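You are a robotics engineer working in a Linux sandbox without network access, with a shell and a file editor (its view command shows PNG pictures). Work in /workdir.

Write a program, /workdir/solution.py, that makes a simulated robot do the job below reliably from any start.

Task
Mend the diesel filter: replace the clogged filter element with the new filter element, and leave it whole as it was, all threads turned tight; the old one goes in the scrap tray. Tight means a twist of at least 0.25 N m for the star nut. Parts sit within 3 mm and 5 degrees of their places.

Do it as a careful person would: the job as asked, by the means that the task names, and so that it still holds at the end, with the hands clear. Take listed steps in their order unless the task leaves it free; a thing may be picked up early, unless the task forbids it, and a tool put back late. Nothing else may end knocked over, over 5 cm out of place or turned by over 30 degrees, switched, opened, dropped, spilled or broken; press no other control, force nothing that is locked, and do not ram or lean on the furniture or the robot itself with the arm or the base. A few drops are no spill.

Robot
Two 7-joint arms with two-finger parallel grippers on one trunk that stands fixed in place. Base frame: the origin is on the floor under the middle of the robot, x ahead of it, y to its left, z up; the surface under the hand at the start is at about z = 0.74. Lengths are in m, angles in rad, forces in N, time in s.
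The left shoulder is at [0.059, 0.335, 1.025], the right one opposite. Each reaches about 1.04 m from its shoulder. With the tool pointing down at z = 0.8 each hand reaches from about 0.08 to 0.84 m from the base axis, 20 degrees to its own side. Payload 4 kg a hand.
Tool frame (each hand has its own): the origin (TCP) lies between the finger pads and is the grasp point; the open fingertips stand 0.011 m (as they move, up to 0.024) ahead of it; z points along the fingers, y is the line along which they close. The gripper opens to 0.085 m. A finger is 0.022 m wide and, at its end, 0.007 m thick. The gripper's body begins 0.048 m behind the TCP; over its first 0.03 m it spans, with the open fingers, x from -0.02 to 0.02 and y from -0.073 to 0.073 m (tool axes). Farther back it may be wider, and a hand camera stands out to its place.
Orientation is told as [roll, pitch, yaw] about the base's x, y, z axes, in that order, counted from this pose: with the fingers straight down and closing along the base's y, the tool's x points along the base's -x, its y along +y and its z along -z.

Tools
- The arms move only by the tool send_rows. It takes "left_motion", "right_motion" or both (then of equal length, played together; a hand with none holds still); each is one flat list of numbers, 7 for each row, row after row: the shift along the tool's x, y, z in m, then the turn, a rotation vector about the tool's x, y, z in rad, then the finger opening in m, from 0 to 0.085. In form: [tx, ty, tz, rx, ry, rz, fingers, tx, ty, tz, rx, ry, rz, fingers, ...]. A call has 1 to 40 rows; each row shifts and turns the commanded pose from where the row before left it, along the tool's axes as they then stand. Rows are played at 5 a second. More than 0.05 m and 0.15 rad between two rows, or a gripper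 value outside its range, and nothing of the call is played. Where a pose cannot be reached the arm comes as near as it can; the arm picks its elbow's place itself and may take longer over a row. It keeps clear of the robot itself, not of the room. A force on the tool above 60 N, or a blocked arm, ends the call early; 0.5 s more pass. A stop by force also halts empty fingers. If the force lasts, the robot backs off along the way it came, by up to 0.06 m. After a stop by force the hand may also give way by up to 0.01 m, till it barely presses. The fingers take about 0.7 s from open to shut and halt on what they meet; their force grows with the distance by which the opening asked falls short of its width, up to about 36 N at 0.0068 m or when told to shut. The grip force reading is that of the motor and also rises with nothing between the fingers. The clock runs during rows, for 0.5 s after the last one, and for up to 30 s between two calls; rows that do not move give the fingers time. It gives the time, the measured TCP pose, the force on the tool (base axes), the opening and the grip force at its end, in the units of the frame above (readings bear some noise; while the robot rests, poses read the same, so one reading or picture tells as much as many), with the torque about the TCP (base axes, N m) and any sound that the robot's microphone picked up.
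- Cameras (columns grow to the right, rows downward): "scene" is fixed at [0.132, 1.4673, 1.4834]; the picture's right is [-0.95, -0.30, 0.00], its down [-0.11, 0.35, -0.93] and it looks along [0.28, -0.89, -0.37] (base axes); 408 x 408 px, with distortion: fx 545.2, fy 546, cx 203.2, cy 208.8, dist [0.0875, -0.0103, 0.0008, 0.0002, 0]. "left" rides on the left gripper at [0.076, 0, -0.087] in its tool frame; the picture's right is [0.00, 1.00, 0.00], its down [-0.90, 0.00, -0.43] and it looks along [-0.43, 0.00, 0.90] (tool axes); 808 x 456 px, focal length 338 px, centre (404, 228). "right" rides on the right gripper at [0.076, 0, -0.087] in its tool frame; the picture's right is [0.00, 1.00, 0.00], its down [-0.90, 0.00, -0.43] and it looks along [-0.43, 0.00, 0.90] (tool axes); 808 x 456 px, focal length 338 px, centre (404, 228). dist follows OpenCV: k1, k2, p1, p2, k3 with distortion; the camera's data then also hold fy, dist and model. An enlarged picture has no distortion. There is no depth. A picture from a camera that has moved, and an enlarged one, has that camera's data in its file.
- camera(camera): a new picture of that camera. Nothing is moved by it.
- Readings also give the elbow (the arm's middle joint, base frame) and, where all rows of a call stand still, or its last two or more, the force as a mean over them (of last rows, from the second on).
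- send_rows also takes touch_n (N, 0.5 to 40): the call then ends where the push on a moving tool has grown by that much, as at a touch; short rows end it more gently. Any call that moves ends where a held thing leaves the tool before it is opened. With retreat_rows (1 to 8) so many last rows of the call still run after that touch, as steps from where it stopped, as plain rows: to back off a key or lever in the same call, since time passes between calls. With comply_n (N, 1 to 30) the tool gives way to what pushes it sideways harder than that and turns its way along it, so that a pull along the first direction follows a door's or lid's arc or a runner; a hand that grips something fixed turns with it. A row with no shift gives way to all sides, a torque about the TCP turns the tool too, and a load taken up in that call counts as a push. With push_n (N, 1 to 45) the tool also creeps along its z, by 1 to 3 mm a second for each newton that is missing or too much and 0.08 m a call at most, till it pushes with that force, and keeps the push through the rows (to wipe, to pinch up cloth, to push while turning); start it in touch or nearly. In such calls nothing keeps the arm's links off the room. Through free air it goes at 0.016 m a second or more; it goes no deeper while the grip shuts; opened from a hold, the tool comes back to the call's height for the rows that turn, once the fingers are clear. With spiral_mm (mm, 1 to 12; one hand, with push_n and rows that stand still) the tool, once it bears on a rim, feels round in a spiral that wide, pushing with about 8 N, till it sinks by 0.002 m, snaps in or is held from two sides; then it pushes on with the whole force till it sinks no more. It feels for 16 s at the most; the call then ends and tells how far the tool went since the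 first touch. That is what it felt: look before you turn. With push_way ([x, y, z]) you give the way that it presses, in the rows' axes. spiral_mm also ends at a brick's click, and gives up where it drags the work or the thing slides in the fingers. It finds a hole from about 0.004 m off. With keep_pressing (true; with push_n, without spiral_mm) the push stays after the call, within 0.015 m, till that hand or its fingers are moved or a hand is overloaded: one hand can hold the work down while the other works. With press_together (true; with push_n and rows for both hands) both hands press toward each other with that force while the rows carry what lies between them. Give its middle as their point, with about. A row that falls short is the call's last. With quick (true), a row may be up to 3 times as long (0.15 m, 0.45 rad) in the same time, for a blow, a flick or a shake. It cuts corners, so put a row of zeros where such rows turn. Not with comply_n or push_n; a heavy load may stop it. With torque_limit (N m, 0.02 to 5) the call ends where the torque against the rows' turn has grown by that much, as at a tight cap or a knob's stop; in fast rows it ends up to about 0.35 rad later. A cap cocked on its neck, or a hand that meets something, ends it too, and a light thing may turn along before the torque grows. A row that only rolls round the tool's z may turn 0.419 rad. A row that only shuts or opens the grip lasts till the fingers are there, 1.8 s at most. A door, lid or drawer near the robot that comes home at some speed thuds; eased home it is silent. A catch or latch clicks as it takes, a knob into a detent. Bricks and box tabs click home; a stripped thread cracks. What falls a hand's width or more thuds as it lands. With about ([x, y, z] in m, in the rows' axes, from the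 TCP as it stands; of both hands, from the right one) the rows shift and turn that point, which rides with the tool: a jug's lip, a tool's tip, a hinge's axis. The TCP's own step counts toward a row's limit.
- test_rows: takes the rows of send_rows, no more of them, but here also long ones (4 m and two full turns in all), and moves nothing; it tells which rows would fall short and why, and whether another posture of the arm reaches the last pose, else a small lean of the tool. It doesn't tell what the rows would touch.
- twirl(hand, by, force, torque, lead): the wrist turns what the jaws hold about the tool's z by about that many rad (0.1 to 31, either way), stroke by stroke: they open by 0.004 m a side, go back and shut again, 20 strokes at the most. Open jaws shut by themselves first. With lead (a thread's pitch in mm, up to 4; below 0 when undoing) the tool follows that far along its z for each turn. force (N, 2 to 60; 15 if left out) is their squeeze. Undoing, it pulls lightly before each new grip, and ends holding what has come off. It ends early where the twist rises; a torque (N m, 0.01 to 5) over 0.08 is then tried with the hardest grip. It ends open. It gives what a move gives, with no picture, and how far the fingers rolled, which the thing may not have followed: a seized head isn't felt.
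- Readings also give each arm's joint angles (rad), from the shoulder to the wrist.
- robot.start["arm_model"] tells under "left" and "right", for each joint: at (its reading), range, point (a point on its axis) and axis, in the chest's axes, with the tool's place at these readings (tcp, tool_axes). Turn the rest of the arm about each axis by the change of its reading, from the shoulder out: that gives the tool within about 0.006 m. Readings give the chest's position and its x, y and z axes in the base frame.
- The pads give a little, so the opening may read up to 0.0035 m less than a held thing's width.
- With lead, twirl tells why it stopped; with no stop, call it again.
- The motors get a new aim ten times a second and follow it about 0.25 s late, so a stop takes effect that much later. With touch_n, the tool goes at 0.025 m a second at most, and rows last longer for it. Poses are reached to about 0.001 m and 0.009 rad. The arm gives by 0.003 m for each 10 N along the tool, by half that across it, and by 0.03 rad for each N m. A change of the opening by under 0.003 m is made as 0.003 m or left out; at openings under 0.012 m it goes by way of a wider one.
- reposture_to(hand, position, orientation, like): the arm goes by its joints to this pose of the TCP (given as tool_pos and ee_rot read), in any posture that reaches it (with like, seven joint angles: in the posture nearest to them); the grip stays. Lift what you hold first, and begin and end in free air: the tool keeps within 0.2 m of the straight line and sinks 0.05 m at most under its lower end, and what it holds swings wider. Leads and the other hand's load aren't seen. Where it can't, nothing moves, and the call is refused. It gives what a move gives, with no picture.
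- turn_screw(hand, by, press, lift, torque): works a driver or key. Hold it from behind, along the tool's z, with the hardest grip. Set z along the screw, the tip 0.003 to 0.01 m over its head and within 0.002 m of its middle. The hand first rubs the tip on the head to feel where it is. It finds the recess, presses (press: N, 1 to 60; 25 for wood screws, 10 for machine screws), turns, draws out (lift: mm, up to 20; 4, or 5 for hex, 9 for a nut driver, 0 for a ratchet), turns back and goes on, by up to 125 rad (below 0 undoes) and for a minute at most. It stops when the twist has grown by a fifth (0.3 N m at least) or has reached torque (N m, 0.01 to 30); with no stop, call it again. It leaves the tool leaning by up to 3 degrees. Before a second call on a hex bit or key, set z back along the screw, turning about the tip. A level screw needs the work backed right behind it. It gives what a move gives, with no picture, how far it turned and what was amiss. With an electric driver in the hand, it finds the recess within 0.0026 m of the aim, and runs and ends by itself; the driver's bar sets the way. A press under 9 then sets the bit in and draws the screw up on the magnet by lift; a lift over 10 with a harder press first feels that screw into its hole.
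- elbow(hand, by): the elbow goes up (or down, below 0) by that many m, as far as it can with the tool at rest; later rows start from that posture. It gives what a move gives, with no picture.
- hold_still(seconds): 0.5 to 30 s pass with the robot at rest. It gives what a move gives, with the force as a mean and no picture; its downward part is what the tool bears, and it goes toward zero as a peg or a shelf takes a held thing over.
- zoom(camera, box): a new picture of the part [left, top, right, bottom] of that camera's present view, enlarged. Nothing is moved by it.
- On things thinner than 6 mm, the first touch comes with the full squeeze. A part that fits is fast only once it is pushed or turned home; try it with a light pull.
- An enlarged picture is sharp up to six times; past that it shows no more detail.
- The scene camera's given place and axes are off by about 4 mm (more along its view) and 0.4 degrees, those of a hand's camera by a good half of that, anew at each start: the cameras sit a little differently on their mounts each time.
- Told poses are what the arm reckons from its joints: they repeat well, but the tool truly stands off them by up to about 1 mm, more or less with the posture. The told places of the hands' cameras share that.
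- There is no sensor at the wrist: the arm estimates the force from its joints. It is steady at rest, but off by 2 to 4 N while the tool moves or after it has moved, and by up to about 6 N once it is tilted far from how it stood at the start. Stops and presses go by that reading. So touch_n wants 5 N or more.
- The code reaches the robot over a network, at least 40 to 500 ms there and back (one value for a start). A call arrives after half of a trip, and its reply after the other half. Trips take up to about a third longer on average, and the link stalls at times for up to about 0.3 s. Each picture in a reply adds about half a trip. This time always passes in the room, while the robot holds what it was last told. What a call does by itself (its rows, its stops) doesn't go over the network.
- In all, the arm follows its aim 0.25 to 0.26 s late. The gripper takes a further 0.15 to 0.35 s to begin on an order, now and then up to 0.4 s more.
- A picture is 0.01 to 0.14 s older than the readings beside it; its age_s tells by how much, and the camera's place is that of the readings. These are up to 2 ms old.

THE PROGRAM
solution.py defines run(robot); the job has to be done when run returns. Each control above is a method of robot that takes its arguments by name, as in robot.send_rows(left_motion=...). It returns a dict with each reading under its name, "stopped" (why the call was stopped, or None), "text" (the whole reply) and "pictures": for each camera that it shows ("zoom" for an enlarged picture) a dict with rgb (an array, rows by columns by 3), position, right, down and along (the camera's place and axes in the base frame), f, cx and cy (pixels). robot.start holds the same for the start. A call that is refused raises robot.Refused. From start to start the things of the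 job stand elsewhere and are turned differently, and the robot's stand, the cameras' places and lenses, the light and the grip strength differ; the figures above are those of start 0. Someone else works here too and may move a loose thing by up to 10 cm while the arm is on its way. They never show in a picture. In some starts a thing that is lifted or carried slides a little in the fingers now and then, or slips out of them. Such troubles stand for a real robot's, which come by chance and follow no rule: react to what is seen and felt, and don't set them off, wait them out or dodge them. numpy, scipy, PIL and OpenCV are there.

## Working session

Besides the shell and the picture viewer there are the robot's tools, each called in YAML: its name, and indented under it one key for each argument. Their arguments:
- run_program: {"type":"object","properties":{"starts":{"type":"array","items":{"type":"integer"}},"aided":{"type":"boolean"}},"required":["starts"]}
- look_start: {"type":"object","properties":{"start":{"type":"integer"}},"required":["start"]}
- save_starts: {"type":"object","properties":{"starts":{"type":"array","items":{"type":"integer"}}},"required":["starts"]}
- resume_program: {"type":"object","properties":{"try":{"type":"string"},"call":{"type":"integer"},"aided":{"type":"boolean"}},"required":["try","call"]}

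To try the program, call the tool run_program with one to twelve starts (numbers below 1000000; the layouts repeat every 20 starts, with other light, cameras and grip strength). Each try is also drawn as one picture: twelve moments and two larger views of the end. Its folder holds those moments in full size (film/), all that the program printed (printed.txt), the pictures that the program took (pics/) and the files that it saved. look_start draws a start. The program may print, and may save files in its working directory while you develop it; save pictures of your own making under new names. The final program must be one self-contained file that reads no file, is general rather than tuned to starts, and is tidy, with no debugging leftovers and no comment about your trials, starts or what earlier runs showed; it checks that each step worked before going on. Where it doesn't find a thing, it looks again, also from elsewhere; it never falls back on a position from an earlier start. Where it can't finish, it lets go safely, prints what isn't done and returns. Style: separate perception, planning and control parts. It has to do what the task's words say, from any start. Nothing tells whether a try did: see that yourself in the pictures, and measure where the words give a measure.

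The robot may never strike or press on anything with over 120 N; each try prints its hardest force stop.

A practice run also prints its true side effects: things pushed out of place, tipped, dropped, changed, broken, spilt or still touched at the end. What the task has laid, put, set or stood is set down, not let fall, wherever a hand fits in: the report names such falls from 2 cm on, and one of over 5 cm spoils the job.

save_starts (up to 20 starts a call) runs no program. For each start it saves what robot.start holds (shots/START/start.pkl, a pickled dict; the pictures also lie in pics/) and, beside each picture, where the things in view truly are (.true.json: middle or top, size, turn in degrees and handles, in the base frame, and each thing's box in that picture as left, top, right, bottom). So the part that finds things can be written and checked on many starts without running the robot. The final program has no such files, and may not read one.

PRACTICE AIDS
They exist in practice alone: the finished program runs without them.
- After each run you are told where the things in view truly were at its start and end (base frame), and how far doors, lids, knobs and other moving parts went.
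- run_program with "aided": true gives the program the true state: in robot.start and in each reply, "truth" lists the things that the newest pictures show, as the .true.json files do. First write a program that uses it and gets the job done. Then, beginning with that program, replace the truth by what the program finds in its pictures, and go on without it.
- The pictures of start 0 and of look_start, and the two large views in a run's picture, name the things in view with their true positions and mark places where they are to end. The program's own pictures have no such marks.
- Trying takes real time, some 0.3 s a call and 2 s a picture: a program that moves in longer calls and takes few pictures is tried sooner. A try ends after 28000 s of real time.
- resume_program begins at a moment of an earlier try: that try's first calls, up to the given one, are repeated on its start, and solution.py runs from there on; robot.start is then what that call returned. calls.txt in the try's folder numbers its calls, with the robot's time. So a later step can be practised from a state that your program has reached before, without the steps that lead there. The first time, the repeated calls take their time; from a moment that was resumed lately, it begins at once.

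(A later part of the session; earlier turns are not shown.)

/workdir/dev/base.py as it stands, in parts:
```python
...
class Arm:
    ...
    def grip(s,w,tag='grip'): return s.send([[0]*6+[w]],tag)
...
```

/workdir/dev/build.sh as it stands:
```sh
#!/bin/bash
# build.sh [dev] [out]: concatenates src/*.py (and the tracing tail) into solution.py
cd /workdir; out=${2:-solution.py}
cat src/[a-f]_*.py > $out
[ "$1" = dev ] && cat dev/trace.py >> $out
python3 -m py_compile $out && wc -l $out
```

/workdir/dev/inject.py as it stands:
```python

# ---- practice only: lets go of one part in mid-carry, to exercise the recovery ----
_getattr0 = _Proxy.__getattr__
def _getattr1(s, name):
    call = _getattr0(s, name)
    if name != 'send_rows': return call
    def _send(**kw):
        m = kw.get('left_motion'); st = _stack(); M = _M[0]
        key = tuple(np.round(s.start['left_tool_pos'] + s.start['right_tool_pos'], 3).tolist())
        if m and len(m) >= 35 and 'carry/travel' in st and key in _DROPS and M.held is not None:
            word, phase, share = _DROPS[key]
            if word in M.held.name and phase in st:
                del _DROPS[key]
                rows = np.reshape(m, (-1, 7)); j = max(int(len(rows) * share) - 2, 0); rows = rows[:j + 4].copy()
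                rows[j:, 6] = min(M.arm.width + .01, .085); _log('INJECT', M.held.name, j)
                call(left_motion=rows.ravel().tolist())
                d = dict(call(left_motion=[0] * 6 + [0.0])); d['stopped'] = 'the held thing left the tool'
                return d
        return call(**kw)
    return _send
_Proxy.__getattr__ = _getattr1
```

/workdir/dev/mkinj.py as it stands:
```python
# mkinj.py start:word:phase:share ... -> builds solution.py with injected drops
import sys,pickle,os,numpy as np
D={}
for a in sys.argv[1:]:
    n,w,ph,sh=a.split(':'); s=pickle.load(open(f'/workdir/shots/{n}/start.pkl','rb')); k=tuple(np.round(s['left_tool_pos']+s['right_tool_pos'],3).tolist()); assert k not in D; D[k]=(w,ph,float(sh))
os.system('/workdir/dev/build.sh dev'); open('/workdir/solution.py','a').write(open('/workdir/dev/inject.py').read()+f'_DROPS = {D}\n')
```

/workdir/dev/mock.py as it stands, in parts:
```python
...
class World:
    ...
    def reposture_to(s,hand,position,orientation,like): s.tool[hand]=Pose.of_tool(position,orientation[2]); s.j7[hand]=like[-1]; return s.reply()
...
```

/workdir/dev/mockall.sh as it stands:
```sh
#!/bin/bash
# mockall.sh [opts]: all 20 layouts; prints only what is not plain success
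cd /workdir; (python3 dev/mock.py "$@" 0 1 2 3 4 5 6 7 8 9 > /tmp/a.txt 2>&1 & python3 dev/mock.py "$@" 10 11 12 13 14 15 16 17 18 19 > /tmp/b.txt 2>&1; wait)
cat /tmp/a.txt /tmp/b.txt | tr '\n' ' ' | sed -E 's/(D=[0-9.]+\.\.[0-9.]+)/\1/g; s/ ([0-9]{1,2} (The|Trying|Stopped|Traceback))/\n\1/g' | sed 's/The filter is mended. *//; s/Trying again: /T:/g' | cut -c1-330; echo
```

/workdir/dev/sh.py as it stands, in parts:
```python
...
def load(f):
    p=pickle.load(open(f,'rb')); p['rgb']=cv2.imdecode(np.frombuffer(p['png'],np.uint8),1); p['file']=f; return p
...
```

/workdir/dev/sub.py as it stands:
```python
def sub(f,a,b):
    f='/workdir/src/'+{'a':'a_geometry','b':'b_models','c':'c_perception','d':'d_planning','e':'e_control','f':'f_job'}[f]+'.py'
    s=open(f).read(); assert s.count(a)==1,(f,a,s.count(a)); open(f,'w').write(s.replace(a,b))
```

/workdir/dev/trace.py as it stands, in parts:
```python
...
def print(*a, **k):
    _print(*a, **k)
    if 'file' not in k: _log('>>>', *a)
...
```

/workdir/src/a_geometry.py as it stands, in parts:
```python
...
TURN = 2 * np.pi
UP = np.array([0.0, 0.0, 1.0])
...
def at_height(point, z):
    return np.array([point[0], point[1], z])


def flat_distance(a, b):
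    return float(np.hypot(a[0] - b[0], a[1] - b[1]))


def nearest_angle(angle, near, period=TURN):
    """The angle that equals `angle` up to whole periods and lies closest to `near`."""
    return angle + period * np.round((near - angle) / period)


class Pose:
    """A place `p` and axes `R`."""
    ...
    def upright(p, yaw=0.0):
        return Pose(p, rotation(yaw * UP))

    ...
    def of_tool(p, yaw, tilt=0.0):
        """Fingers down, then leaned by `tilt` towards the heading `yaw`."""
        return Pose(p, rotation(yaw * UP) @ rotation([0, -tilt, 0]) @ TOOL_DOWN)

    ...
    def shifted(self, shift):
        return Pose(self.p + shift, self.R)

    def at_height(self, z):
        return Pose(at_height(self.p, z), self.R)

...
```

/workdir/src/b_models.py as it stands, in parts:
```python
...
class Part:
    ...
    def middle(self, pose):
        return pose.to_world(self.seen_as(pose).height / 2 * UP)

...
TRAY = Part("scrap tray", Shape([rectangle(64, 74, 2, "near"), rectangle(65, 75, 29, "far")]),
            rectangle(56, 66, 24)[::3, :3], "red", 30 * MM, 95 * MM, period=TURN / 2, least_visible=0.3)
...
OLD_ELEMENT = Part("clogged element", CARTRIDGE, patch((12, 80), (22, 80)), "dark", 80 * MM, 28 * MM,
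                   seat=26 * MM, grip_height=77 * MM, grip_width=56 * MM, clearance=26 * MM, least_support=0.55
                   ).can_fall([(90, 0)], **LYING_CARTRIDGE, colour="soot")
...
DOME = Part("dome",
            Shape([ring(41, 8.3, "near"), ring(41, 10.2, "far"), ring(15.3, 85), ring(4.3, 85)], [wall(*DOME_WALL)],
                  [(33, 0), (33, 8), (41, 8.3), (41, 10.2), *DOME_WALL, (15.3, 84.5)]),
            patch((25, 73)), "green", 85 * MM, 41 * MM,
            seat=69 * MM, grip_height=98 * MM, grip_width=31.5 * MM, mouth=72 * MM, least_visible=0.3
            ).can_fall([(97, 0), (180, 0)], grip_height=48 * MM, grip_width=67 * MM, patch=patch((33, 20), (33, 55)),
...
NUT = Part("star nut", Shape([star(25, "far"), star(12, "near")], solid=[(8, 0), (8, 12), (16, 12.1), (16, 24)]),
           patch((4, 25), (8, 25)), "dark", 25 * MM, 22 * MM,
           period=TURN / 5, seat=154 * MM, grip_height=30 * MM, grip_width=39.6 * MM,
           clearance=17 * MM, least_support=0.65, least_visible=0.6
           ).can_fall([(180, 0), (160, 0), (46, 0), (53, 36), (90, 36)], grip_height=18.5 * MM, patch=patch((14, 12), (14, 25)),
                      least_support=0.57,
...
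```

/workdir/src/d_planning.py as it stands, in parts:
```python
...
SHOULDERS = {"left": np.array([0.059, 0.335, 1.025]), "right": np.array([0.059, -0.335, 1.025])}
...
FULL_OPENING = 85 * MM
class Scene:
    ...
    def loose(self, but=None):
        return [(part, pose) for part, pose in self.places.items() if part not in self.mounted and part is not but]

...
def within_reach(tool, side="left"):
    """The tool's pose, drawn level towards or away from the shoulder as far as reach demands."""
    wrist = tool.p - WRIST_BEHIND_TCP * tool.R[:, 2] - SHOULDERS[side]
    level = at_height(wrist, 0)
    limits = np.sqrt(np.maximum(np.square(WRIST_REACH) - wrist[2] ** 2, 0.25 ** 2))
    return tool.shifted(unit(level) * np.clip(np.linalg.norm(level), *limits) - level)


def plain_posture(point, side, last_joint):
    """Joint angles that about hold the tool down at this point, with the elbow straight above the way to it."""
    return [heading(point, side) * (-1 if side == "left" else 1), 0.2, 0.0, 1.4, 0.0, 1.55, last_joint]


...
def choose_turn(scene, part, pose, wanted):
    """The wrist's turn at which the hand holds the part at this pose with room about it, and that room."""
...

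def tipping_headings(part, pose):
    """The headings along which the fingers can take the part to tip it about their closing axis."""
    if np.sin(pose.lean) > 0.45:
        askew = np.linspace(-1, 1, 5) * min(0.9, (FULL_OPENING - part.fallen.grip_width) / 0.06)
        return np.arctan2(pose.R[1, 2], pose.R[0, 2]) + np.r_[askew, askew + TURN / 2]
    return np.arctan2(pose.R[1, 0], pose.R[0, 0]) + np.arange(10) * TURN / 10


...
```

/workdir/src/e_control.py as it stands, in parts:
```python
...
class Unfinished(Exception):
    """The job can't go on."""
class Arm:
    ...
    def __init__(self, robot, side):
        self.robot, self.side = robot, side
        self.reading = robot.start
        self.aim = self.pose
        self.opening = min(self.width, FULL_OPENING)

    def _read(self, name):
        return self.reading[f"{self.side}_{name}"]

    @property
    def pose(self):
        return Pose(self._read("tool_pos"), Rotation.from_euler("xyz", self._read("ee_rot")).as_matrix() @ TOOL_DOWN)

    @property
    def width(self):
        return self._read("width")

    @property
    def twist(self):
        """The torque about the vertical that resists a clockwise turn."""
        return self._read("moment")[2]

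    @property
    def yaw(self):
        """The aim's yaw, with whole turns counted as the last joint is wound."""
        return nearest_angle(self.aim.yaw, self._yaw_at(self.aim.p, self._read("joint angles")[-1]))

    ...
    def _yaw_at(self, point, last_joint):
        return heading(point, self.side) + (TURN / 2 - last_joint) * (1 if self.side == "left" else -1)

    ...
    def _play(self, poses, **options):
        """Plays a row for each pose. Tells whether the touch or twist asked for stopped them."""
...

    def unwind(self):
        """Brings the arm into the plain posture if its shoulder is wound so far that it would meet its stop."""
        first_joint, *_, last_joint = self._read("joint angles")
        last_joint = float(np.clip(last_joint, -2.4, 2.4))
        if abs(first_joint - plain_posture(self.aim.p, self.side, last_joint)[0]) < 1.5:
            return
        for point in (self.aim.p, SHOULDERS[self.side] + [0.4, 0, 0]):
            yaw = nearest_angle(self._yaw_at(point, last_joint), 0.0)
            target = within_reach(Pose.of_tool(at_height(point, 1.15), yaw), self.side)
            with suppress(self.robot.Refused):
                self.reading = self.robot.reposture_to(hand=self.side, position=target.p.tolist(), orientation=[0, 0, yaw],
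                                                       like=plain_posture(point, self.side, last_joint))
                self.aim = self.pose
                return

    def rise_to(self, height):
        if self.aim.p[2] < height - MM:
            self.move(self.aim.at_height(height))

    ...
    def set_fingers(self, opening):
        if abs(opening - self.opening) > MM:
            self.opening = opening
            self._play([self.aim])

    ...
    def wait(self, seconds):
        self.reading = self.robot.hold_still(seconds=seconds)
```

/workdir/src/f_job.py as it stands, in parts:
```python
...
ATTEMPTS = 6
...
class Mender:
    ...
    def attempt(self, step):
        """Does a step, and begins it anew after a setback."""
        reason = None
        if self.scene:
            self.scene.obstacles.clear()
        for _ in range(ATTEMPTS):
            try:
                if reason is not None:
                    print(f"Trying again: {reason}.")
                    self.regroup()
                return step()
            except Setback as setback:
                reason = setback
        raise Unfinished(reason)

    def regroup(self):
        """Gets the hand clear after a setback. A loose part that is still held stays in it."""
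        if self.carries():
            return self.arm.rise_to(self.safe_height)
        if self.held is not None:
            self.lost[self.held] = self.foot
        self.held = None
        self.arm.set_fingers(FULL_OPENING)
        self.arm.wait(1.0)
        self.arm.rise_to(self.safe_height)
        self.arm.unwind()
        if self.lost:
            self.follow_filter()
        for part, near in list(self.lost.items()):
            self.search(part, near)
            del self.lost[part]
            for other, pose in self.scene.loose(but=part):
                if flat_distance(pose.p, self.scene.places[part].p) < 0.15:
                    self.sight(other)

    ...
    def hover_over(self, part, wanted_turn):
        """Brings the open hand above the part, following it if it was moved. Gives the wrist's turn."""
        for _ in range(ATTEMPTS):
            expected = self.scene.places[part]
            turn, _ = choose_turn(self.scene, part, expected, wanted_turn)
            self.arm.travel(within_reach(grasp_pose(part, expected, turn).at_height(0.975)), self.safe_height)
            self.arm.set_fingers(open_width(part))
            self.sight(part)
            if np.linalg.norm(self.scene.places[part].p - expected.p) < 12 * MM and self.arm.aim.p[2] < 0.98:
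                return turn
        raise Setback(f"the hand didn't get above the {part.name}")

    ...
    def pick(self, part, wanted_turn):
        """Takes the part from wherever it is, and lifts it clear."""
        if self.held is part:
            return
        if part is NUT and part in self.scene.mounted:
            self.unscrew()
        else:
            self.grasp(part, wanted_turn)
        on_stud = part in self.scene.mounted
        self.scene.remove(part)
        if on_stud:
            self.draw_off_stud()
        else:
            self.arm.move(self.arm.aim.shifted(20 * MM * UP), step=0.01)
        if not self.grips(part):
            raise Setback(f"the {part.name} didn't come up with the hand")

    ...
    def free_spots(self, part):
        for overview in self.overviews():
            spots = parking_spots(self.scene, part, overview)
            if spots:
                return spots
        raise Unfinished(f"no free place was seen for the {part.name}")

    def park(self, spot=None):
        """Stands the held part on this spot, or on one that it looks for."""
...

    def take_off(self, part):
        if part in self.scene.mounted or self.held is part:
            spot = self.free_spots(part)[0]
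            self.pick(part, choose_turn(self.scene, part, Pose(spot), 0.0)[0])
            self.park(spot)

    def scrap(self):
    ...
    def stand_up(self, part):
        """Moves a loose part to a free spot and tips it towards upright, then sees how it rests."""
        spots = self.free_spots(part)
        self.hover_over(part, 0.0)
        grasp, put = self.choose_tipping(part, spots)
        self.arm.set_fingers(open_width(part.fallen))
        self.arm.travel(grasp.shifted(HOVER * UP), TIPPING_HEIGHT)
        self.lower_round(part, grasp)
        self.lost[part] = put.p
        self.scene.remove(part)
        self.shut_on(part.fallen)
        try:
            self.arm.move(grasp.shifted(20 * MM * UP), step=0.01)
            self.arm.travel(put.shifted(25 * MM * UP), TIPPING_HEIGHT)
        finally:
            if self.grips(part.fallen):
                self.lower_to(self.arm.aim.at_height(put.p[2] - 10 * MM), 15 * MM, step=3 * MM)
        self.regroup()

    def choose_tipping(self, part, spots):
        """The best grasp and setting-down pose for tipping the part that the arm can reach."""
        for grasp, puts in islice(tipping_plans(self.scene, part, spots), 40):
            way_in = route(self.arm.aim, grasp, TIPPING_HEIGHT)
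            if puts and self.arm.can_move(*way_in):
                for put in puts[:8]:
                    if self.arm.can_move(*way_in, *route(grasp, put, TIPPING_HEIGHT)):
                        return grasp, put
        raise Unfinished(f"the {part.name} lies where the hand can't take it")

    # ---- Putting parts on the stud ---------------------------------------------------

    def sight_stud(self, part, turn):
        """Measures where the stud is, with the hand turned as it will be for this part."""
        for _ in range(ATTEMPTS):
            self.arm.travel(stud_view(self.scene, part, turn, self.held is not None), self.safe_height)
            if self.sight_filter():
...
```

```bash
cd /workdir/dev; python3 - <<'E'
from sub import sub
# A: unwinding
sub('e','''        self.robot, self.side = robot, side
''','''        self.robot, self.side = robot, side
        self.sense = 1 if side == "left" else -1    # of the last joint about the tool's z
''')
sub('e','''    @property
    def twist(self):''','''    @property
    def joints(self):
        return self._read("joint angles")

    @property
    def twist(self):''')
sub('e','''self._read("joint angles")[-1]))''','''self.joints[-1]))''')
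sub('e','''(TURN / 2 - last_joint) * (1 if self.side == "left" else -1)''','''(TURN / 2 - last_joint) * self.sense''')
s=open('/workdir/src/e_control.py').read()
a=s.index('    def unwind(self):'); b=s.index('    def rise_to')
sub('e',s[a:b],'''    def unwind(self):
        """Brings a wound arm up and into the plain posture, before it meets a stop."""
        if not is_wound(self.joints, self.aim.p, self.side):
            return
        roll, rise = -0.1 * self.joints[-1] * self.sense, max(1.03 - self.aim.p[2], 0.0)
        with suppress(Setback):
            self._play([(self.aim @ Pose.upright(0 * UP, share * roll)).shifted(share * rise * UP)
                        for share in np.linspace(0, 1, 11)[1:]])
        for point in (self.aim.p, SHOULDERS[self.side] + [0.4, 0, 0]):
            yaw = nearest_angle(self._yaw_at(point, 0.0), 0.0)
            target = within_reach(Pose.of_tool(at_height(point, 1.15), yaw), self.side)
            with suppress(self.robot.Refused):
                self.reading = self.robot.reposture_to(hand=self.side, position=target.p.tolist(),
                                                       orientation=[0, 0, yaw], like=plain_posture(point, self.side))
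                self.aim = self.pose
                return

''')
sub('d','''def plain_posture(point, side, last_joint):''','''def plain_posture(point, side):''')
sub('d','''1.55, last_joint]
''','''1.55, 0.0]


def is_wound(joints, point, side):
    """Whether the shoulder or the wrist has swung far from the plain posture, or the last joint is at its stop."""
    swing = abs(np.subtract(joints, plain_posture(point, side)))
    return max(swing[0], swing[4]) > 1.5 or joints[5] < 0.2 or swing[6] > 3.0
''')
sub('f','''        self.arm.wait(1.0)
        self.arm.rise_to(self.safe_height)
        self.arm.unwind()
''','''        self.arm.wait(1.0)
        self.arm.unwind()
        self.arm.rise_to(self.safe_height)
''')
sub('f','''            self.arm.set_fingers(FULL_OPENING)
            self.arm.rise_to(0.98)''','''            self.arm.set_fingers(FULL_OPENING)
            self.arm.unwind()
            self.arm.rise_to(0.98)''')
sub('f','''.at_height(0.975)), self.safe_height)
''','''.at_height(0.975)), self.safe_height)
            self.arm.unwind()
''')
# fresh grip after two setbacks
sub('f','''        """Does a step, and begins it anew after a setback."""''','''        """Does a step, and begins it anew after a setback; after every second one, with a fresh grip."""''')
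sub('f','''        for _ in range(ATTEMPTS):
            try:
                if reason is not None:
                    print(f"Trying again: {reason}.")
                    self.regroup()
''','''        for trial in range(ATTEMPTS):
            try:
                if trial:
                    print(f"Trying again: {reason}.")
                    self.regroup()
                    if trial % 2 == 0:
                        self.park()
''')
# C: make room
sub('f','''        if self.held is part:
            return
        if part is NUT''','''        if self.held is part:
            return
        self.park()
        if part is NUT''')
sub('f','''    def take_off(self, part):
        if part in self.scene.mounted or self.held is part:
            spot = self.free_spots(part)[0]
            self.pick(part, choose_turn(self.scene, part, Pose(spot), 0.0)[0])
            self.park(spot)
''','''    def put_aside(self, part):
        spot = self.free_spots(part)[0]
        self.pick(part, choose_turn(self.scene, part, Pose(spot), 0.0)[0])
        self.park(spot)

    def take_off(self, part):
        if part in self.scene.mounted or self.held is part:
            self.put_aside(part)
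''')
sub('f','''        grasp, put = self.choose_tipping(part, spots)
''','''        plan = self.choose_tipping(part, spots)
        if plan is None:
            return self.make_room(part)
        grasp, put = plan
''')
sub('f','''for tipping the part that the arm can reach."""''','''for tipping the part that the arm can reach, or None."""''')
sub('f','''                        return grasp, put
        raise Unfinished(f"the {part.name} lies where the hand can't take it")
''','''                        return grasp, put
        return None

    def make_room(self, part):
        neighbours = movable_neighbours(self.scene, part)
        if not neighbours:
            raise Unfinished(f"the {part.name} lies where the hand can't take it")
        self.put_aside(neighbours[0])
''')
sub('d','''def tipping_headings(part, pose):''','''def movable_neighbours(scene, part):
    """The loose parts that stand close to this one and can be taken, the nearest first."""
    gaps = {other: flat_distance(pose.p, part.middle(scene.places[part])) - other.radius
            for other, pose in scene.loose(but=part)
            if other not in (TRAY, OLD_ELEMENT) and pose.lean < 0.1 and choose_turn(scene, other, pose, 0.0)[1] > 0}
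    return sorted((other for other in gaps if gaps[other] < 0.12), key=gaps.get)


def tipping_headings(part, pose):''')
E
grep -n "Setback\|reposture" mock.py | head; sed -n 1,133p mock.py | cut -c1-220 | head -140
```

```text
56:    def reposture_to(s,hand,position,orientation,like): s.tool[hand]=Pose.of_tool(position,orientation[2]); s.j7[hand]=like[-1]; return s.reply()
# kinematic mock with a fake Finder (real one on the start picture). usage: mock.py [slip=p] [mover=p] [seed=n] starts...
import pickle,json,glob,sys,os,numpy as np,time
_S=f'/tmp/sol{os.getpid()}.py'; os.system(f'/workdir/dev/build.sh dev {_S} >/dev/null')
exec(compile(open(_S).read(),_S,'exec')); os.remove(_S)
_SAVE=False
OPT={k:float(v) for k,v in (a.split('=') for a in sys.argv[1:] if '=' in a)}
PARTS={p.name:p for p in (BOARD,TRAY,BOWL,OLD_ELEMENT,NEW_ELEMENT,PLATE,DOME,NUT,SPRING)}
class FLAT: floor=staticmethod(lambda p:0)
class World:
    class Refused(Exception): pass
    def __init__(s,n):
        s.rng=np.random.default_rng(n+1000*int(OPT.get('seed',0)))
        s.start=pickle.load(open(f'/workdir/shots/{n%20}/start.pkl','rb')); s.d=dict(s.start); s.d.pop('pictures')
        s.P={}
        for f in glob.glob(f'/workdir/shots/{n%20}/pics/*.true.json'):
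            for t in json.load(open(f))['things']:
                if t['name'] in _NAMES:
                    P=PARTS[_NAMES[t['name']]]
                    s.P[P]=Pose.upright(np.array(t['top'])-[0,0,.004] if P is TRAY else at_height(t['centre'],t['foot_top_z'][0]),np.radians(t['yaw']+(90 if P in(BOWL,BOARD,TRAY) else 0)))
        f=at_height(s.P[DOME].p,.752); s.P[BOWL]=Pose(f); s.P[BOARD]=Pose(f+[.07,0,-.012])
        for P in (OLD_ELEMENT,PLATE,DOME,NUT): s.P[P]=Pose(f+P.seat*UP,s.P[P].R if P in s.P else np.eye(3))
        s.tool={h:Pose(s.d[h+'_tool_pos'],Rotation.from_euler('xyz',s.d[h+'_ee_rot']).as_matrix()@TOOL_DOWN) for h in('left','right')}
        s.j7={h:s.d[h+'_joint angles'][-1] for h in s.tool}; s.w=.085; s.asked=.085; s.held=None; s.thread=-0.3; s.t=0; s.engaged=True
        p=s.start['pictures']['left']; s.cam=s.tool['left'].inverse()@Pose(p['position'],np.column_stack([p[k] for k in('right','down','along')]))
        s.warn=set(); s.moved=False; s.maxD=0; s.minD=9
    def on_stud(s,P): return flat_distance(s.P[P].p,s.P[BOWL].p)<(1.4*MM if P is s.held else 3*MM) and s.P[P].p[2]+P.mouth<s.P[BOWL].p[2]+.165
    def floor(s,P,pose):
        f=s.P[BOWL].p; d=flat_distance(pose.p,f)
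        if d<1.4*MM or (d<4*MM and pose.p[2]+P.mouth<f[2]+.162): return f[2]+P.seat+(NUT_TRAVEL if P is NUT else 0)
        if d<P.radius: return f[2]+.165-P.mouth
        if np.all(abs(s.P[TRAY].to_local(pose.p)[:2])<[.06,.07]): return .756
        return .752 if np.all(abs(s.P[BOARD].to_local(pose.p)[:2])<[.16,.4]) else .74
    def drop(s,why):
        P=s.held; s.held=None; pose=s.P[P]
        if P is NUT and s.engaged: return
        z=s.floor(P,pose)
        if pose.p[2]-z>.02: s.warn.add(f'{why} {P.name} fell {pose.p[2]-z:.3f}')
        s.P[P]=Pose.upright(at_height(s.P[BOWL].p if flat_distance(pose.p,s.P[BOWL].p)<4*MM else pose.p,z),pose.yaw)
    def fingers(s,w):
        T=s.tool['left']; s.asked=w
        if s.held and w>s.held.grip_width: s.drop('released')
        if not s.held:
            s.w=w
            for P in (NUT,DOME,PLATE,OLD_ELEMENT,NEW_ELEMENT):
                if w<P.grip_width and np.linalg.norm(s.P[P].p+P.grip_height*UP-T.p)<.008:
                    s.held=P; s.w=P.grip_width; s.inh=T.inverse()@s.P[P]; s.z0=T.p[2]
                    if not s.on_stud(P): s.inh=pose_in_hand(P,s.P[P],T)
                    s.slip=s.rng.uniform(.003,.03) if s.rng.random()<OPT.get('slip',0) else 9
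                    break
    def twist(s): return .12+(max(0,-s.thread)*1.4 if s.engaged and s.held is NUT else 0)
    def reply(s,stopped=None,text=''):
        d=dict(s.d,stopped=stopped,text=text or stopped or '',time=s.t,left_width=round(s.w,4),left_moment=[0,0,round(s.twist()+s.rng.normal(0,.1),2)])
        for h,T in s.tool.items():
            d[h+'_tool_pos']=list(T.p.round(4)); d[h+'_ee_rot']=list(Rotation.from_matrix(T.R@TOOL_DOWN).as_euler('xyz').round(3)); d[h+'_joint angles']=plain_posture(T.p,h,round(s.j7[h],3))
        return d
    def reposture_to(s,hand,position,orientation,like): s.tool[hand]=Pose.of_tool(position,orientation[2]); s.j7[hand]=like[-1]; return s.reply()
    def hold_still(s,seconds): s.t+=seconds; return s.reply()
    def send_rows(s,**k):
        h='left' if 'left_motion' in k else 'right'; sg=1 if h=='left' else -1
        m=np.reshape(k[h+'_motion'],(-1,7)); assert 1<=len(m)<=40; piv=np.array(k.get('about',[0,0,0.])); s.t+=.8; tw0=s.twist()
        if h=='left' and not s.moved and s.rng.random()<OPT.get('mover',0):
            c=[P for P in (NEW_ELEMENT,NUT,DOME,PLATE) if P is not s.held and flat_distance(s.P[P].p,s.P[BOWL].p)>.05]; P=c and c[s.rng.integers(len(c))]
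            if c and s.tool[h].p[2]>.93:
                q=s.P[P].shifted(at_height(s.rng.uniform(-.07,.07,2),0))
                if flat_distance(q.p,s.P[BOWL].p)>.14 and all(flat_distance(q.p,s.P[o].p)>.09 for o in c if o is not P):
                    s.P[P]=Pose(at_height(q.p,s.floor(P,q)),q.R); s.moved=True; _log('*** moved',P.name,s.P[P].p)
        for r in m:
            assert np.linalg.norm(r[:3])<=.05 and (np.linalg.norm(r[3:6])<=.15 or (abs(r[5])<=.419 and not r[3:5].any() and np.linalg.norm(r[:3])<.0003)) and 0<=r[6]<=.085,r
            s.t+=max(.2,np.linalg.norm(r[:3])/.025*('touch_n' in k),abs(r[5])/1.15)
            n=int(max(np.linalg.norm(r[:3])/.0005*('touch_n' in k),1))
            for _ in range(n):
                T0=s.tool[h]; T=T0@Pose(piv+r[:3]/n,rotation(r[3:6]/n))@Pose(-piv)
                dy=nearest_angle(T.yaw-T0.yaw,0); D=np.linalg.norm(T.p-.31*T.R[:,2]-SHOULDERS[h]); j=s.j7[h]+sg*(heading(T.p,h)-heading(T0.p,h)-dy)
                if h=='left': s.maxD=max(s.maxD,D); s.minD=min(s.minD,D)
                if D>.73 or D<.28 or abs(j)>max(3.07,abs(s.j7[h])+.02): s.warn.add(f'reach {_stack()} D={D:.3f} j7={j:.2f}'); return s.reply(text='out of reach')
                P=s.held if h=='left' else None; hit=False
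                if P is NUT and s.engaged:
                    s.thread+=dy; z=s.P[BOWL].p[2]+NUT.seat+max(s.thread,0)*NUT_PITCH/TURN
                    s.P[P]=Pose.upright(at_height(s.P[BOWL].p,z),(T@s.inh).yaw); hit=abs((T@s.inh).p[2]-z)>1.7*MM
                    if s.thread>6*TURN: s.engaged=False
                    if s.twist()>1.3: s.warn.add('overtight')
                    if s.twist()-tw0>k.get('torque_limit',9): s.tool[h]=T; s.j7[h]=j; return s.reply('the torque grew by the amount asked')
                elif P:
                    pose=T@s.inh; z=s.floor(P,s.P[P]); hit=pose.p[2]<z-.0005 and T.p[2]<T0.p[2]
                    if P is NUT and dy<0 and s.on_stud(P) and pose.p[2]<z+.0003: s.engaged=True; s.thread=6*TURN
                    if not hit: s.P[P]=pose
                    if flat_distance(pose.p,s.P[BOWL].p)>.005 and flat_distance(pose.p,s.P[BOWL].p)<P.radius+.004 and pose.p[2]<s.P[BOWL].p[2]+.16: s.warn.add(f'{P.name} hits stud {_stack()}')
                    if T.p[2]-s.z0>s.slip: s.drop('slip'); s.w=0; _log('*** slip'); s.tool[h]=T; s.j7[h]=j; return s.reply('the held thing left the tool')
                if h=='left':
                    for Q in (NEW_ELEMENT,OLD_ELEMENT,NUT,DOME,PLATE):
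                        q=s.P[Q].p
                        if Q is not P and flat_distance(q,T.p)>.06 and hand_clearance(FLAT,T,s.w,np.array([[*q[:2],Q.radius,q[2]+Q.height]]))<0 and flat_distance(within_reach(T).p,T.p)<.012: s.warn.add(f'hand near {Q.nam
                if hit and 'touch_n' in k: return s.reply('the force on the tool changed by as much as was asked')
                s.tool[h]=T; s.j7[h]=j
            if h=='left' and r[6]!=s.asked: s.fingers(r[6]); s.t+=1
        if 'spiral_mm' in k:
            sh=at_height(s.P[BOWL].p-s.P[s.held].p,-.003)
            if np.linalg.norm(sh[:2])<.004: s.tool[h]=s.tool[h].shifted(sh); s.P[s.held]=s.tool[h]@s.inh
        return s.reply()
    def camera(s,camera,box=None):
        c=s.tool['left']@s.cam; f,cx,cy=338,404,228; s.t+=.3
        if box: assert 0<=box[0]<box[2]<=808 and 0<=box[1]<box[3]<=456,box; k=808/(box[2]-box[0]); f,cx,cy=f*k,(cx-box[0])*k,(cy-box[1])*k
        return dict(s.reply(),pictures={'zoom' if box else camera:dict(rgb=np.zeros((456,808,3),np.uint8),position=c.p,right=c.R[:,0],down=c.R[:,1],along=c.R[:,2],f=f,cx=cx,cy=cy)})
    zoom=camera
def fake(v): return v.rgb[200,400].sum()==0
def vis(self,part,pose):
    pts=facing_edges(Body(part.shape,pose),self.view)[0]; return in_sight(pts,self.view,self.screens).mean()
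_loc=Finder._candidates; _merit=Finder.merit; _share=Finder.share; _fit=fit
def cands(self,part,guess,radius,spread,count,floor=None):
    if not fake(self.view): yield from _loc(self,part,guess,radius,spread,count,floor); return
    if guess.is_fallen: return
    t=W.P[PARTS[part.name]]
    if flat_distance(t.p,guess.p)<radius+.002 and (floor or abs(t.p[2]-guess.p[2])<.007):
        t=t.shifted(W.rng.normal(0,OPT.get('noise',.0004),3))
        yield Pose(t.p,rotation((nearest_angle(t.yaw,guess.yaw,part.period)-t.yaw)*UP)@t.R if part.period else guess.R)
def merit(self,part,pose):
    if not fake(self.view): return _merit(self,part,pose)
    v=vis(self,part,pose)
    if v<part.least_visible+.1: _log('      (visible',part.name,round(v,2),')')
    return v*(v>part.least_visible)
def share(self,colour,points):
    if not fake(self.view): return _share(self,colour,points)
    seen=_share(self,colour,points)[0]; return seen,seen*(colour in('wood','blue'))
def fit(bodies,views,*a,**k):
    if not fake(views[0]): _fit(bodies,views,*a,**k)
Finder._candidates=cands; Finder.merit=merit; Finder.share=share
_adapt=Palette.adapt; Palette.adapt=lambda s,v,b: None if fake(v) else _adapt(s,v,b)
Eye.calibrate=lambda s,*a: W.P[BOWL]
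for n in [int(a) for a in sys.argv[1:] if '=' not in a]:
    os.makedirs(f'/tmp/m/{n}',exist_ok=True); os.chdir(f'/tmp/m/{n}'); W=World(n); t=time.time(); _print(n,end=' ')
    run(W); f=W.P[BOWL].p
    ok=all(np.linalg.norm(W.P[P].p-f-P.seat*UP)<.002 for P in (NEW_ELEMENT,PLATE,DOME,NUT)) and abs(W.P[OLD_ELEMENT].p[2]-.756)<1e-3
    _print(f'   ok={ok} twist={-W.thread*1.4:.2f} sim={W.t:.0f} calls={_N} cpu={time.time()-t:.0f} D={W.minD:.3f}..{W.maxD:.3f}',*W.warn)
```

```bash
cd /workdir; python3 - <<'E'
import json,glob
for n in range(20):
    T={}
    for f in glob.glob(f'shots/{n}/pics/*.true.json'):
        for t in json.load(open(f))['things']: T[t['name']]=t
    if n==0:
        for k,t in T.items(): print(k,t.get('centre',t.get('top')),t.get('size'),t.get('yaw'))
    f=T['filter dome']['centre']; print(n,f[:2],[ (k[:12],[round(a-b,2) for a,b in zip(t.get('centre',t.get('top'))[:2],f)]) for k,t in T.items() if 'new' in k or ('filter' not in k and 'nut' not in k and 'plate' not in k and 'spring' not in k)])
E
```

```text
new filter element [0.512, 0.211, 0.792] [0.056, 0.056, 0.08] 2.0
filter dome [0.585, 0.07, 0.863] [0.082, 0.082, 0.085] -90.0
star nut [0.585, 0.069, 0.918] [0.04, 0.042, 0.025] -90.0
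filter scrap [0.585, -0.195, 0.756] [0.144, 0.124] -90.0
diesel filter bowl [0.585, 0.07, 0.834] [0.17, 0.12, 0.165] -90.0
filter job board [0.655, 0.07, 0.746] [0.8, 0.32, 0.012] -90.0
0 [0.585, 0.07] [('new filter e', [-0.07, 0.14])]
1 [0.535, 0.02] [('new filter e', [-0.06, 0.26])]
2 [0.535, 0.02] [('new filter e', [-0.07, 0.26]), ('scrap tray', [0.0, -0.27])]
3 [0.535, 0.02] [('new filter e', [-0.09, 0.23]), ('scrap tray', [0.0, -0.27])]
4 [0.635, 0.02] [('new filter e', [-0.06, 0.2])]
5 [0.535, 0.02] [('new filter e', [-0.09, 0.22])]
6 [0.535, 0.02] [('new filter e', [-0.04, 0.28])]
7 [0.635, 0.12] [('new filter e', [-0.03, 0.16])]
8 [0.535, 0.07] [('new filter e', [-0.02, 0.22]), ('scrap tray', [0.0, -0.27])]
9 [0.585, 0.07] [('new filter e', [-0.04, 0.26])]
10 [0.585, 0.07] [('new filter e', [-0.09, 0.15]), ('scrap tray', [0.0, -0.27])]
11 [0.635, 0.07] [('new filter e', [-0.07, 0.16])]
12 [0.635, 0.02] [('new filter e', [0.01, 0.29])]
13 [0.535, -0.08] [('new filter e', [-0.03, 0.14]), ('scrap tray', [0.0, -0.26])]
14 [0.585, -0.03] [('new filter e', [0.0, 0.29]), ('scrap tray', [0.0, -0.27])]
15 [0.535, 0.02] [('new filter e', [-0.09, 0.18]), ('scrap tray', [0.0, -0.27])]
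16 [0.585, 0.02] [('new filter e', [-0.04, 0.22])]
17 [0.535, 0.07] [('new filter e', [-0.06, 0.27]), ('scrap tray', [0.0, -0.27])]
18 [0.585, 0.07] [('new filter e', [0.0, 0.16])]
19 [0.535, 0.02] [('new filter e', [-0.06, 0.2]), ('scrap tray', [0.0, -0.27])]
```

```bash
cd /workdir/dev; python3 - <<'E'
from sub import sub
sub('d','''    chosen = []
    while usable.any():''','''    if part is not DOME:    # small parts roll far if they fall, so they are kept back from the bench's edge
        merit -= np.maximum(0.5 - spots[:, 0], 0)
    chosen = []
    while usable.any():''')
E
sed -i "s/plain_posture(T.p,h,round(s.j7\[h\],3))/plain_posture(T.p,h)[:6]+[round(s.j7[h],3)]/" mock.py; time ./mockall.sh; for n in 0 1 4 7 8 11 13 14 18 19; do echo -n "$n: "; grep -E "park/set_down/release" /tmp/m/$n/log.txt | sed -E 's/.* p ([^ ]+) ([^ ]+) .*/\1,\2/' | tr '\n' ' '; echo; done
```

```text
0 ok=True twist=0.61 sim=552 calls=[255, 67] cpu=10 D=0.463..0.715
1 ok=True twist=0.55 sim=553 calls=[254, 67] cpu=7 D=0.438..0.714
2 ok=True twist=0.55 sim=548 calls=[254, 67] cpu=8 D=0.428..0.713
3 ok=True twist=0.50 sim=539 calls=[246, 66] cpu=8 D=0.418..0.714
4 ok=True twist=0.61 sim=538 calls=[248, 66] cpu=9 D=0.476..0.726
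5 ok=True twist=0.61 sim=543 calls=[248, 66] cpu=8 D=0.420..0.713
6 ok=True twist=0.50 sim=538 calls=[246, 66] cpu=8 D=0.446..0.713
7 ok=True twist=0.66 sim=546 calls=[256, 67] cpu=9 D=0.441..0.715
8 ok=True twist=0.55 sim=541 calls=[247, 66] cpu=7 D=0.420..0.683
9 ok=True twist=0.61 sim=540 calls=[250, 67] cpu=9 D=0.463..0.715
10 ok=True twist=0.50 sim=538 calls=[244, 66] cpu=9 D=0.463..0.715
11 ok=True twist=0.50 sim=539 calls=[246, 66] cpu=9 D=0.471..0.715
12 ok=True twist=0.61 sim=547 calls=[255, 67] cpu=7 D=0.470..0.726
13 ok=True twist=0.72 sim=544 calls=[252, 66] cpu=8 D=0.505..0.715
14 ok=True twist=0.55 sim=540 calls=[247, 66] cpu=9 D=0.513..0.715
15 ok=True twist=0.61 sim=540 calls=[248, 66] cpu=7 D=0.430..0.713
16 ok=True twist=0.55 sim=542 calls=[247, 66] cpu=8 D=0.486..0.715
17 ok=True twist=0.50 sim=537 calls=[244, 66] cpu=6 D=0.421..0.684
18 ok=True twist=0.50 sim=543 calls=[251, 67] cpu=8 D=0.408..0.715
19 ok=True twist=0.61 sim=551 calls=[257, 67] cpu=7 D=0.445..0.713 

0: 0.6138,0.2495 0.4245,0.0699 0.5353,0.3189 
1: 0.5639,0.1996 0.3752,0.0197 0.4955,0.1699 
4: 0.4939,0.0196 0.4753,0.1400 0.6943,0.1990 
7: 0.4937,0.1202 0.4745,0.2493 0.4957,0.0297 
8: 0.5946,0.2294 0.3749,0.0703 0.6050,0.3195 
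11: 0.4942,0.0700 0.6850,0.2501 0.4954,0.1596 
13: 0.6141,0.0892 0.3756,-0.0798 0.5350,0.1706 
14: 0.5843,0.1389 0.4257,-0.0298 0.6545,0.1102 
18: 0.4437,0.0695 0.4239,0.1995 0.5447,0.3393 
19: 0.5837,0.1992 0.3744,0.0194 0.5448,0.3096 
real	1m23.293s
user	2m23.982s
sys	0m14.890s
```

```bash
cd /workdir/dev; head -3 e3.py e4.py mkinj.py | cut -c1-200; grep -n "argv" e3.py e4.py | cut -c1-200; (time timeout 550 python3 e4.py 027,028,030 2>&1 | cut -c1-300 | tail -12)
```

```text
==> e3.py <==
# support of fallen parts in zoomed pictures
from t5 import *
import os,re

==> e4.py <==
# replay of the looks at held parts, with the guess as logged and with it 7 mm too high
from e1 import *
def job(run):

==> mkinj.py <==
# mkinj.py start:word:phase:share ... -> builds solution.py with injected drops
import sys,pickle,os,numpy as np
D={}
e4.py:17:    runs=sorted(r for r in os.listdir('/workdir/runs') if r[:3] in sys.argv[1].split(','))
The above exception was the direct cause of the following exception:

Traceback (most recent call last):
  File "/workdir/dev/e4.py", line 18, in <module>
    with mp.Pool(2) as pool: R=sum(pool.map(job,runs,1),[])
                                   ~~~~~~~~^^^^^^^^^^^^
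KeyError: 'spring'
real	1m21.610s
user	2m37.394s
sys	0m2.212s
```

```bash
cd /workdir/dev; cat e3.py mkinj.py| cut -c1-260; (time timeout 550 python3 e4.py 027,028 2>&1 | cut -c1-300 | tail -12); timeout 300 python3 e3.py 2>&1 | cut -c1-260 | tail -14
```

```text
# support of fallen parts in zoomed pictures
from t5 import *
import os,re
def job(a):
    r,n=a; p=get(r,n); t=tr(p); out=[]
    if abs(p['f']-338)<30 or p['width']<.03: return out
    f=np.array([.585,.07,.752]) if r.endswith('18') else np.array([.535,.02,.752]); sc=Scene(Pose(f)); sc.board=Pose(f+[.07,0,-.012]); sc.mounted=[OLD_ELEMENT]; sc.places={}
    F=finder(p,sc.screens())
    for P in (NEW_ELEMENT,PLATE,DOME,NUT,SPRING):
        if P not in t or t[P]['tilt']<30: continue
        c=np.array(t[P]['centre'])
        if np.linalg.norm(F.view.project(c)-[404,228])>150: continue
        P.fallen.least_support=.2; q=F.ranked(P,F.locate_loose(P,c,.025,sc.floor))
        if not q: out.append((P.name,r[:3],n,0,0,0,0)); continue
        a,b,d=support(Body(P.seen_as(q[0]).shape,q[0]),F.view,F.screens); out.append((P.name,r[:3],n,a/b,b/d,np.degrees(q[0].lean),t[P]['tilt']))
    return out
if __name__=='__main__':
    L=[(r,int(f[4:7])) for r in ['014_start18','015_start18','016_start18','017_start18','020_start18','021_start18','023_start35'] for f in sorted(os.listdir('../runs/'+r)) if re.search('(nearz|scan|glance).pkl',f)]
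    with mp.Pool(2) as pool: R=sum(pool.map(job,L,4),[])
    for P in (NEW_ELEMENT,PLATE,DOME,NUT,SPRING):
        X=sorted([r for r in R if r[0]==P.name],key=lambda r:r[3]); print(P.name,len(X),'med %.2f'%np.median([r[3] for r in X]),'; '.join(f'{r[1]}:{r[2]} {r[3]:.2f} v{r[4]:.2f} l{r[5]:.0f}/{r[6]}' for r in X[:6]))
# mkinj.py start:word:phase:share ... -> builds solution.py with injected drops
import sys,pickle,os,numpy as np
D={}
for a in sys.argv[1:]:
    n,w,ph,sh=a.split(':'); s=pickle.load(open(f'/workdir/shots/{n}/start.pkl','rb')); k=tuple(np.round(s['left_tool_pos']+s['right_tool_pos'],3).tolist()); assert k not in D; D[k]=(w,ph,float(sh))
os.system('/workdir/dev/build.sh dev'); open('/workdir/solution.py','a').write(open('/workdir/dev/inject.py').read()+f'_DROPS = {D}\n')
clogged element 23/23 rms [0.9 0.9 0.3] max [1.8 2.2 0.7] | clogged element 22/23 rms [1.  0.9 0.6] max [1.9 2.2 1.9]
new element 23/23 rms [1.  0.9 0.3] max [2.1 1.5 0.6] | new element 23/23 rms [0.9 0.9 0.3] max [2.1 1.5 0.6]
pressure plate 46/46 rms [1.  1.  0.7] max [2.4 2.5 2. ] | pressure plate 46/46 rms [0.9 0.9 0.7] max [2.1 2.2 2.4]
dome 45/45 rms [0.9 0.9 0.4] max [2.  2.2 0.9] | dome 45/45 rms [0.9 0.9 0.4] max [2.  2.2 0.9]
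star nut 45/45 rms [1.  1.3 0.4] max [1.8 2.9 1.3] | star nut 45/45 rms [1.  1.3 0.4] max [1.8 2.9 1.3]
new element 11 med 0.89 020:24 0.87 v1.00 l89/90; 020:26 0.87 v1.00 l89/90; 020:12 0.88 v1.00 l91/90; 020:30 0.88 v1.00 l0/180; 020:21 0.89 v1.00 l91/90; 020:28 0.89 v1.00 l0/180
pressure plate 12 med 0.89 020:10 0.68 v1.00 l180/180; 016:17 0.84 v1.00 l177/180; 021:8 0.85 v1.00 l178/180; 021:6 0.86 v1.00 l177/180; 020:31 0.88 v1.00 l179/180; 021:17 0.89 v1.00 l179/180
dome 11 med 0.70 020:6 0.60 v1.00 l98/97; 020:17 0.65 v1.00 l97/97; 020:15 0.66 v1.00 l97/97; 016:21 0.68 v0.96 l97/97; 023:55 0.68 v1.00 l97/97; 023:53 0.70 v1.00 l97/97
star nut 22 med 0.90 021:4 0.00 v0.00 l0/0; 015:19 0.70 v1.00 l161/159; 021:8 0.79 v1.00 l161/159; 015:17 0.79 v1.00 l160/159; 021:13 0.84 v1.00 l160/159; 021:11 0.85 v1.00 l160/159
spring 15 med 0.62 015:17 0.00 v0.00 l0/0; 017:15 0.00 v0.00 l0/0; 020:57 0.59 v1.00 l0/180; 020:50 0.61 v1.00 l91/90; 020:53 0.61 v1.00 l89/90; 020:51 0.61 v1.00 l88/90
real	0m58.404s
user	1m52.149s
sys	0m1.102s
```

```bash
cd /workdir; tail -1 solution.py; grep -H INJECT runs/030*/log.txt
```

```text
_DROPS = {(0.4, 0.226, 1.173, 0.351, -0.134, 1.187): ('nut', 'park', 0.5), (0.455, 0.068, 1.064, 0.466, -0.279, 1.084): ('nut', 'stud', 0.5), (0.443, 0.123, 1.115, 0.416, -0.197, 1.127): ('nut', 'stud', 0.85), (0.353, 0.13, 1.151, 0.412, -0.204, 1.114): ('nut', 'park', 0.25), (0.329, 0.184, 1.19, 0.409, -0.209, 1.096): ('plate', 'park', 0.5), (0.38, 0.258, 1.119, 0.453, -0.076, 1.097): ('plate', 'stud', 0.5), (0.411, 0.206, 1.112, 0.349, -0.14, 1.159): ('plate', 'park', 0.8), (0.343, 0.154, 1.179, 0.349, -0.14, 1.17): ('plate', 'stud', 0.25), (0.346, 0.145, 1.192, 0.446, -0.112, 1.089): ('clogged', 'scrap', 0.4), (0.401, 0.224, 1.109, 0.344, -0.153, 1.167): ('clogged',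 'scrap', 0.7), (0.348, 0.143, 1.167, 0.343, -0.154, 1.189): ('new', 'stud', 0.5), (0.424, 0.178, 1.127, 0.435, -0.149, 1.126): ('dome', 'park', 0.5)}
runs/030_start40/log.txt:INJECT clogged element 2
runs/030_start41/log.txt:INJECT clogged element 6
runs/030_start43/log.txt:INJECT new element 4
runs/030_start45/log.txt:INJECT dome 3
runs/030_start72/log.txt:INJECT star nut 3
runs/030_start73/log.txt:INJECT star nut 3
runs/030_start74/log.txt:INJECT star nut 7
runs/030_start75/log.txt:INJECT star nut 0
runs/030_start76/log.txt:INJECT pressure plate 3
runs/030_start78/log.txt:INJECT pressure plate 6
runs/030_start79/log.txt:INJECT pressure plate 1
```

```bash
cd /workdir; python3 dev/mkinj.py 72:nut:park:0.5 73:nut:stud:0.5 74:nut:stud:0.85 75:nut:park:0.7 76:plate:park:0.5 77:plate:stud:0.5 78:plate:park:0.3 79:plate:stud:0.25 40:clogged:scrap:0.4 46:new:stud:0.3 47:dome:stud:0.5 49:nut:park:0.35
```

```text
1935 solution.py
```

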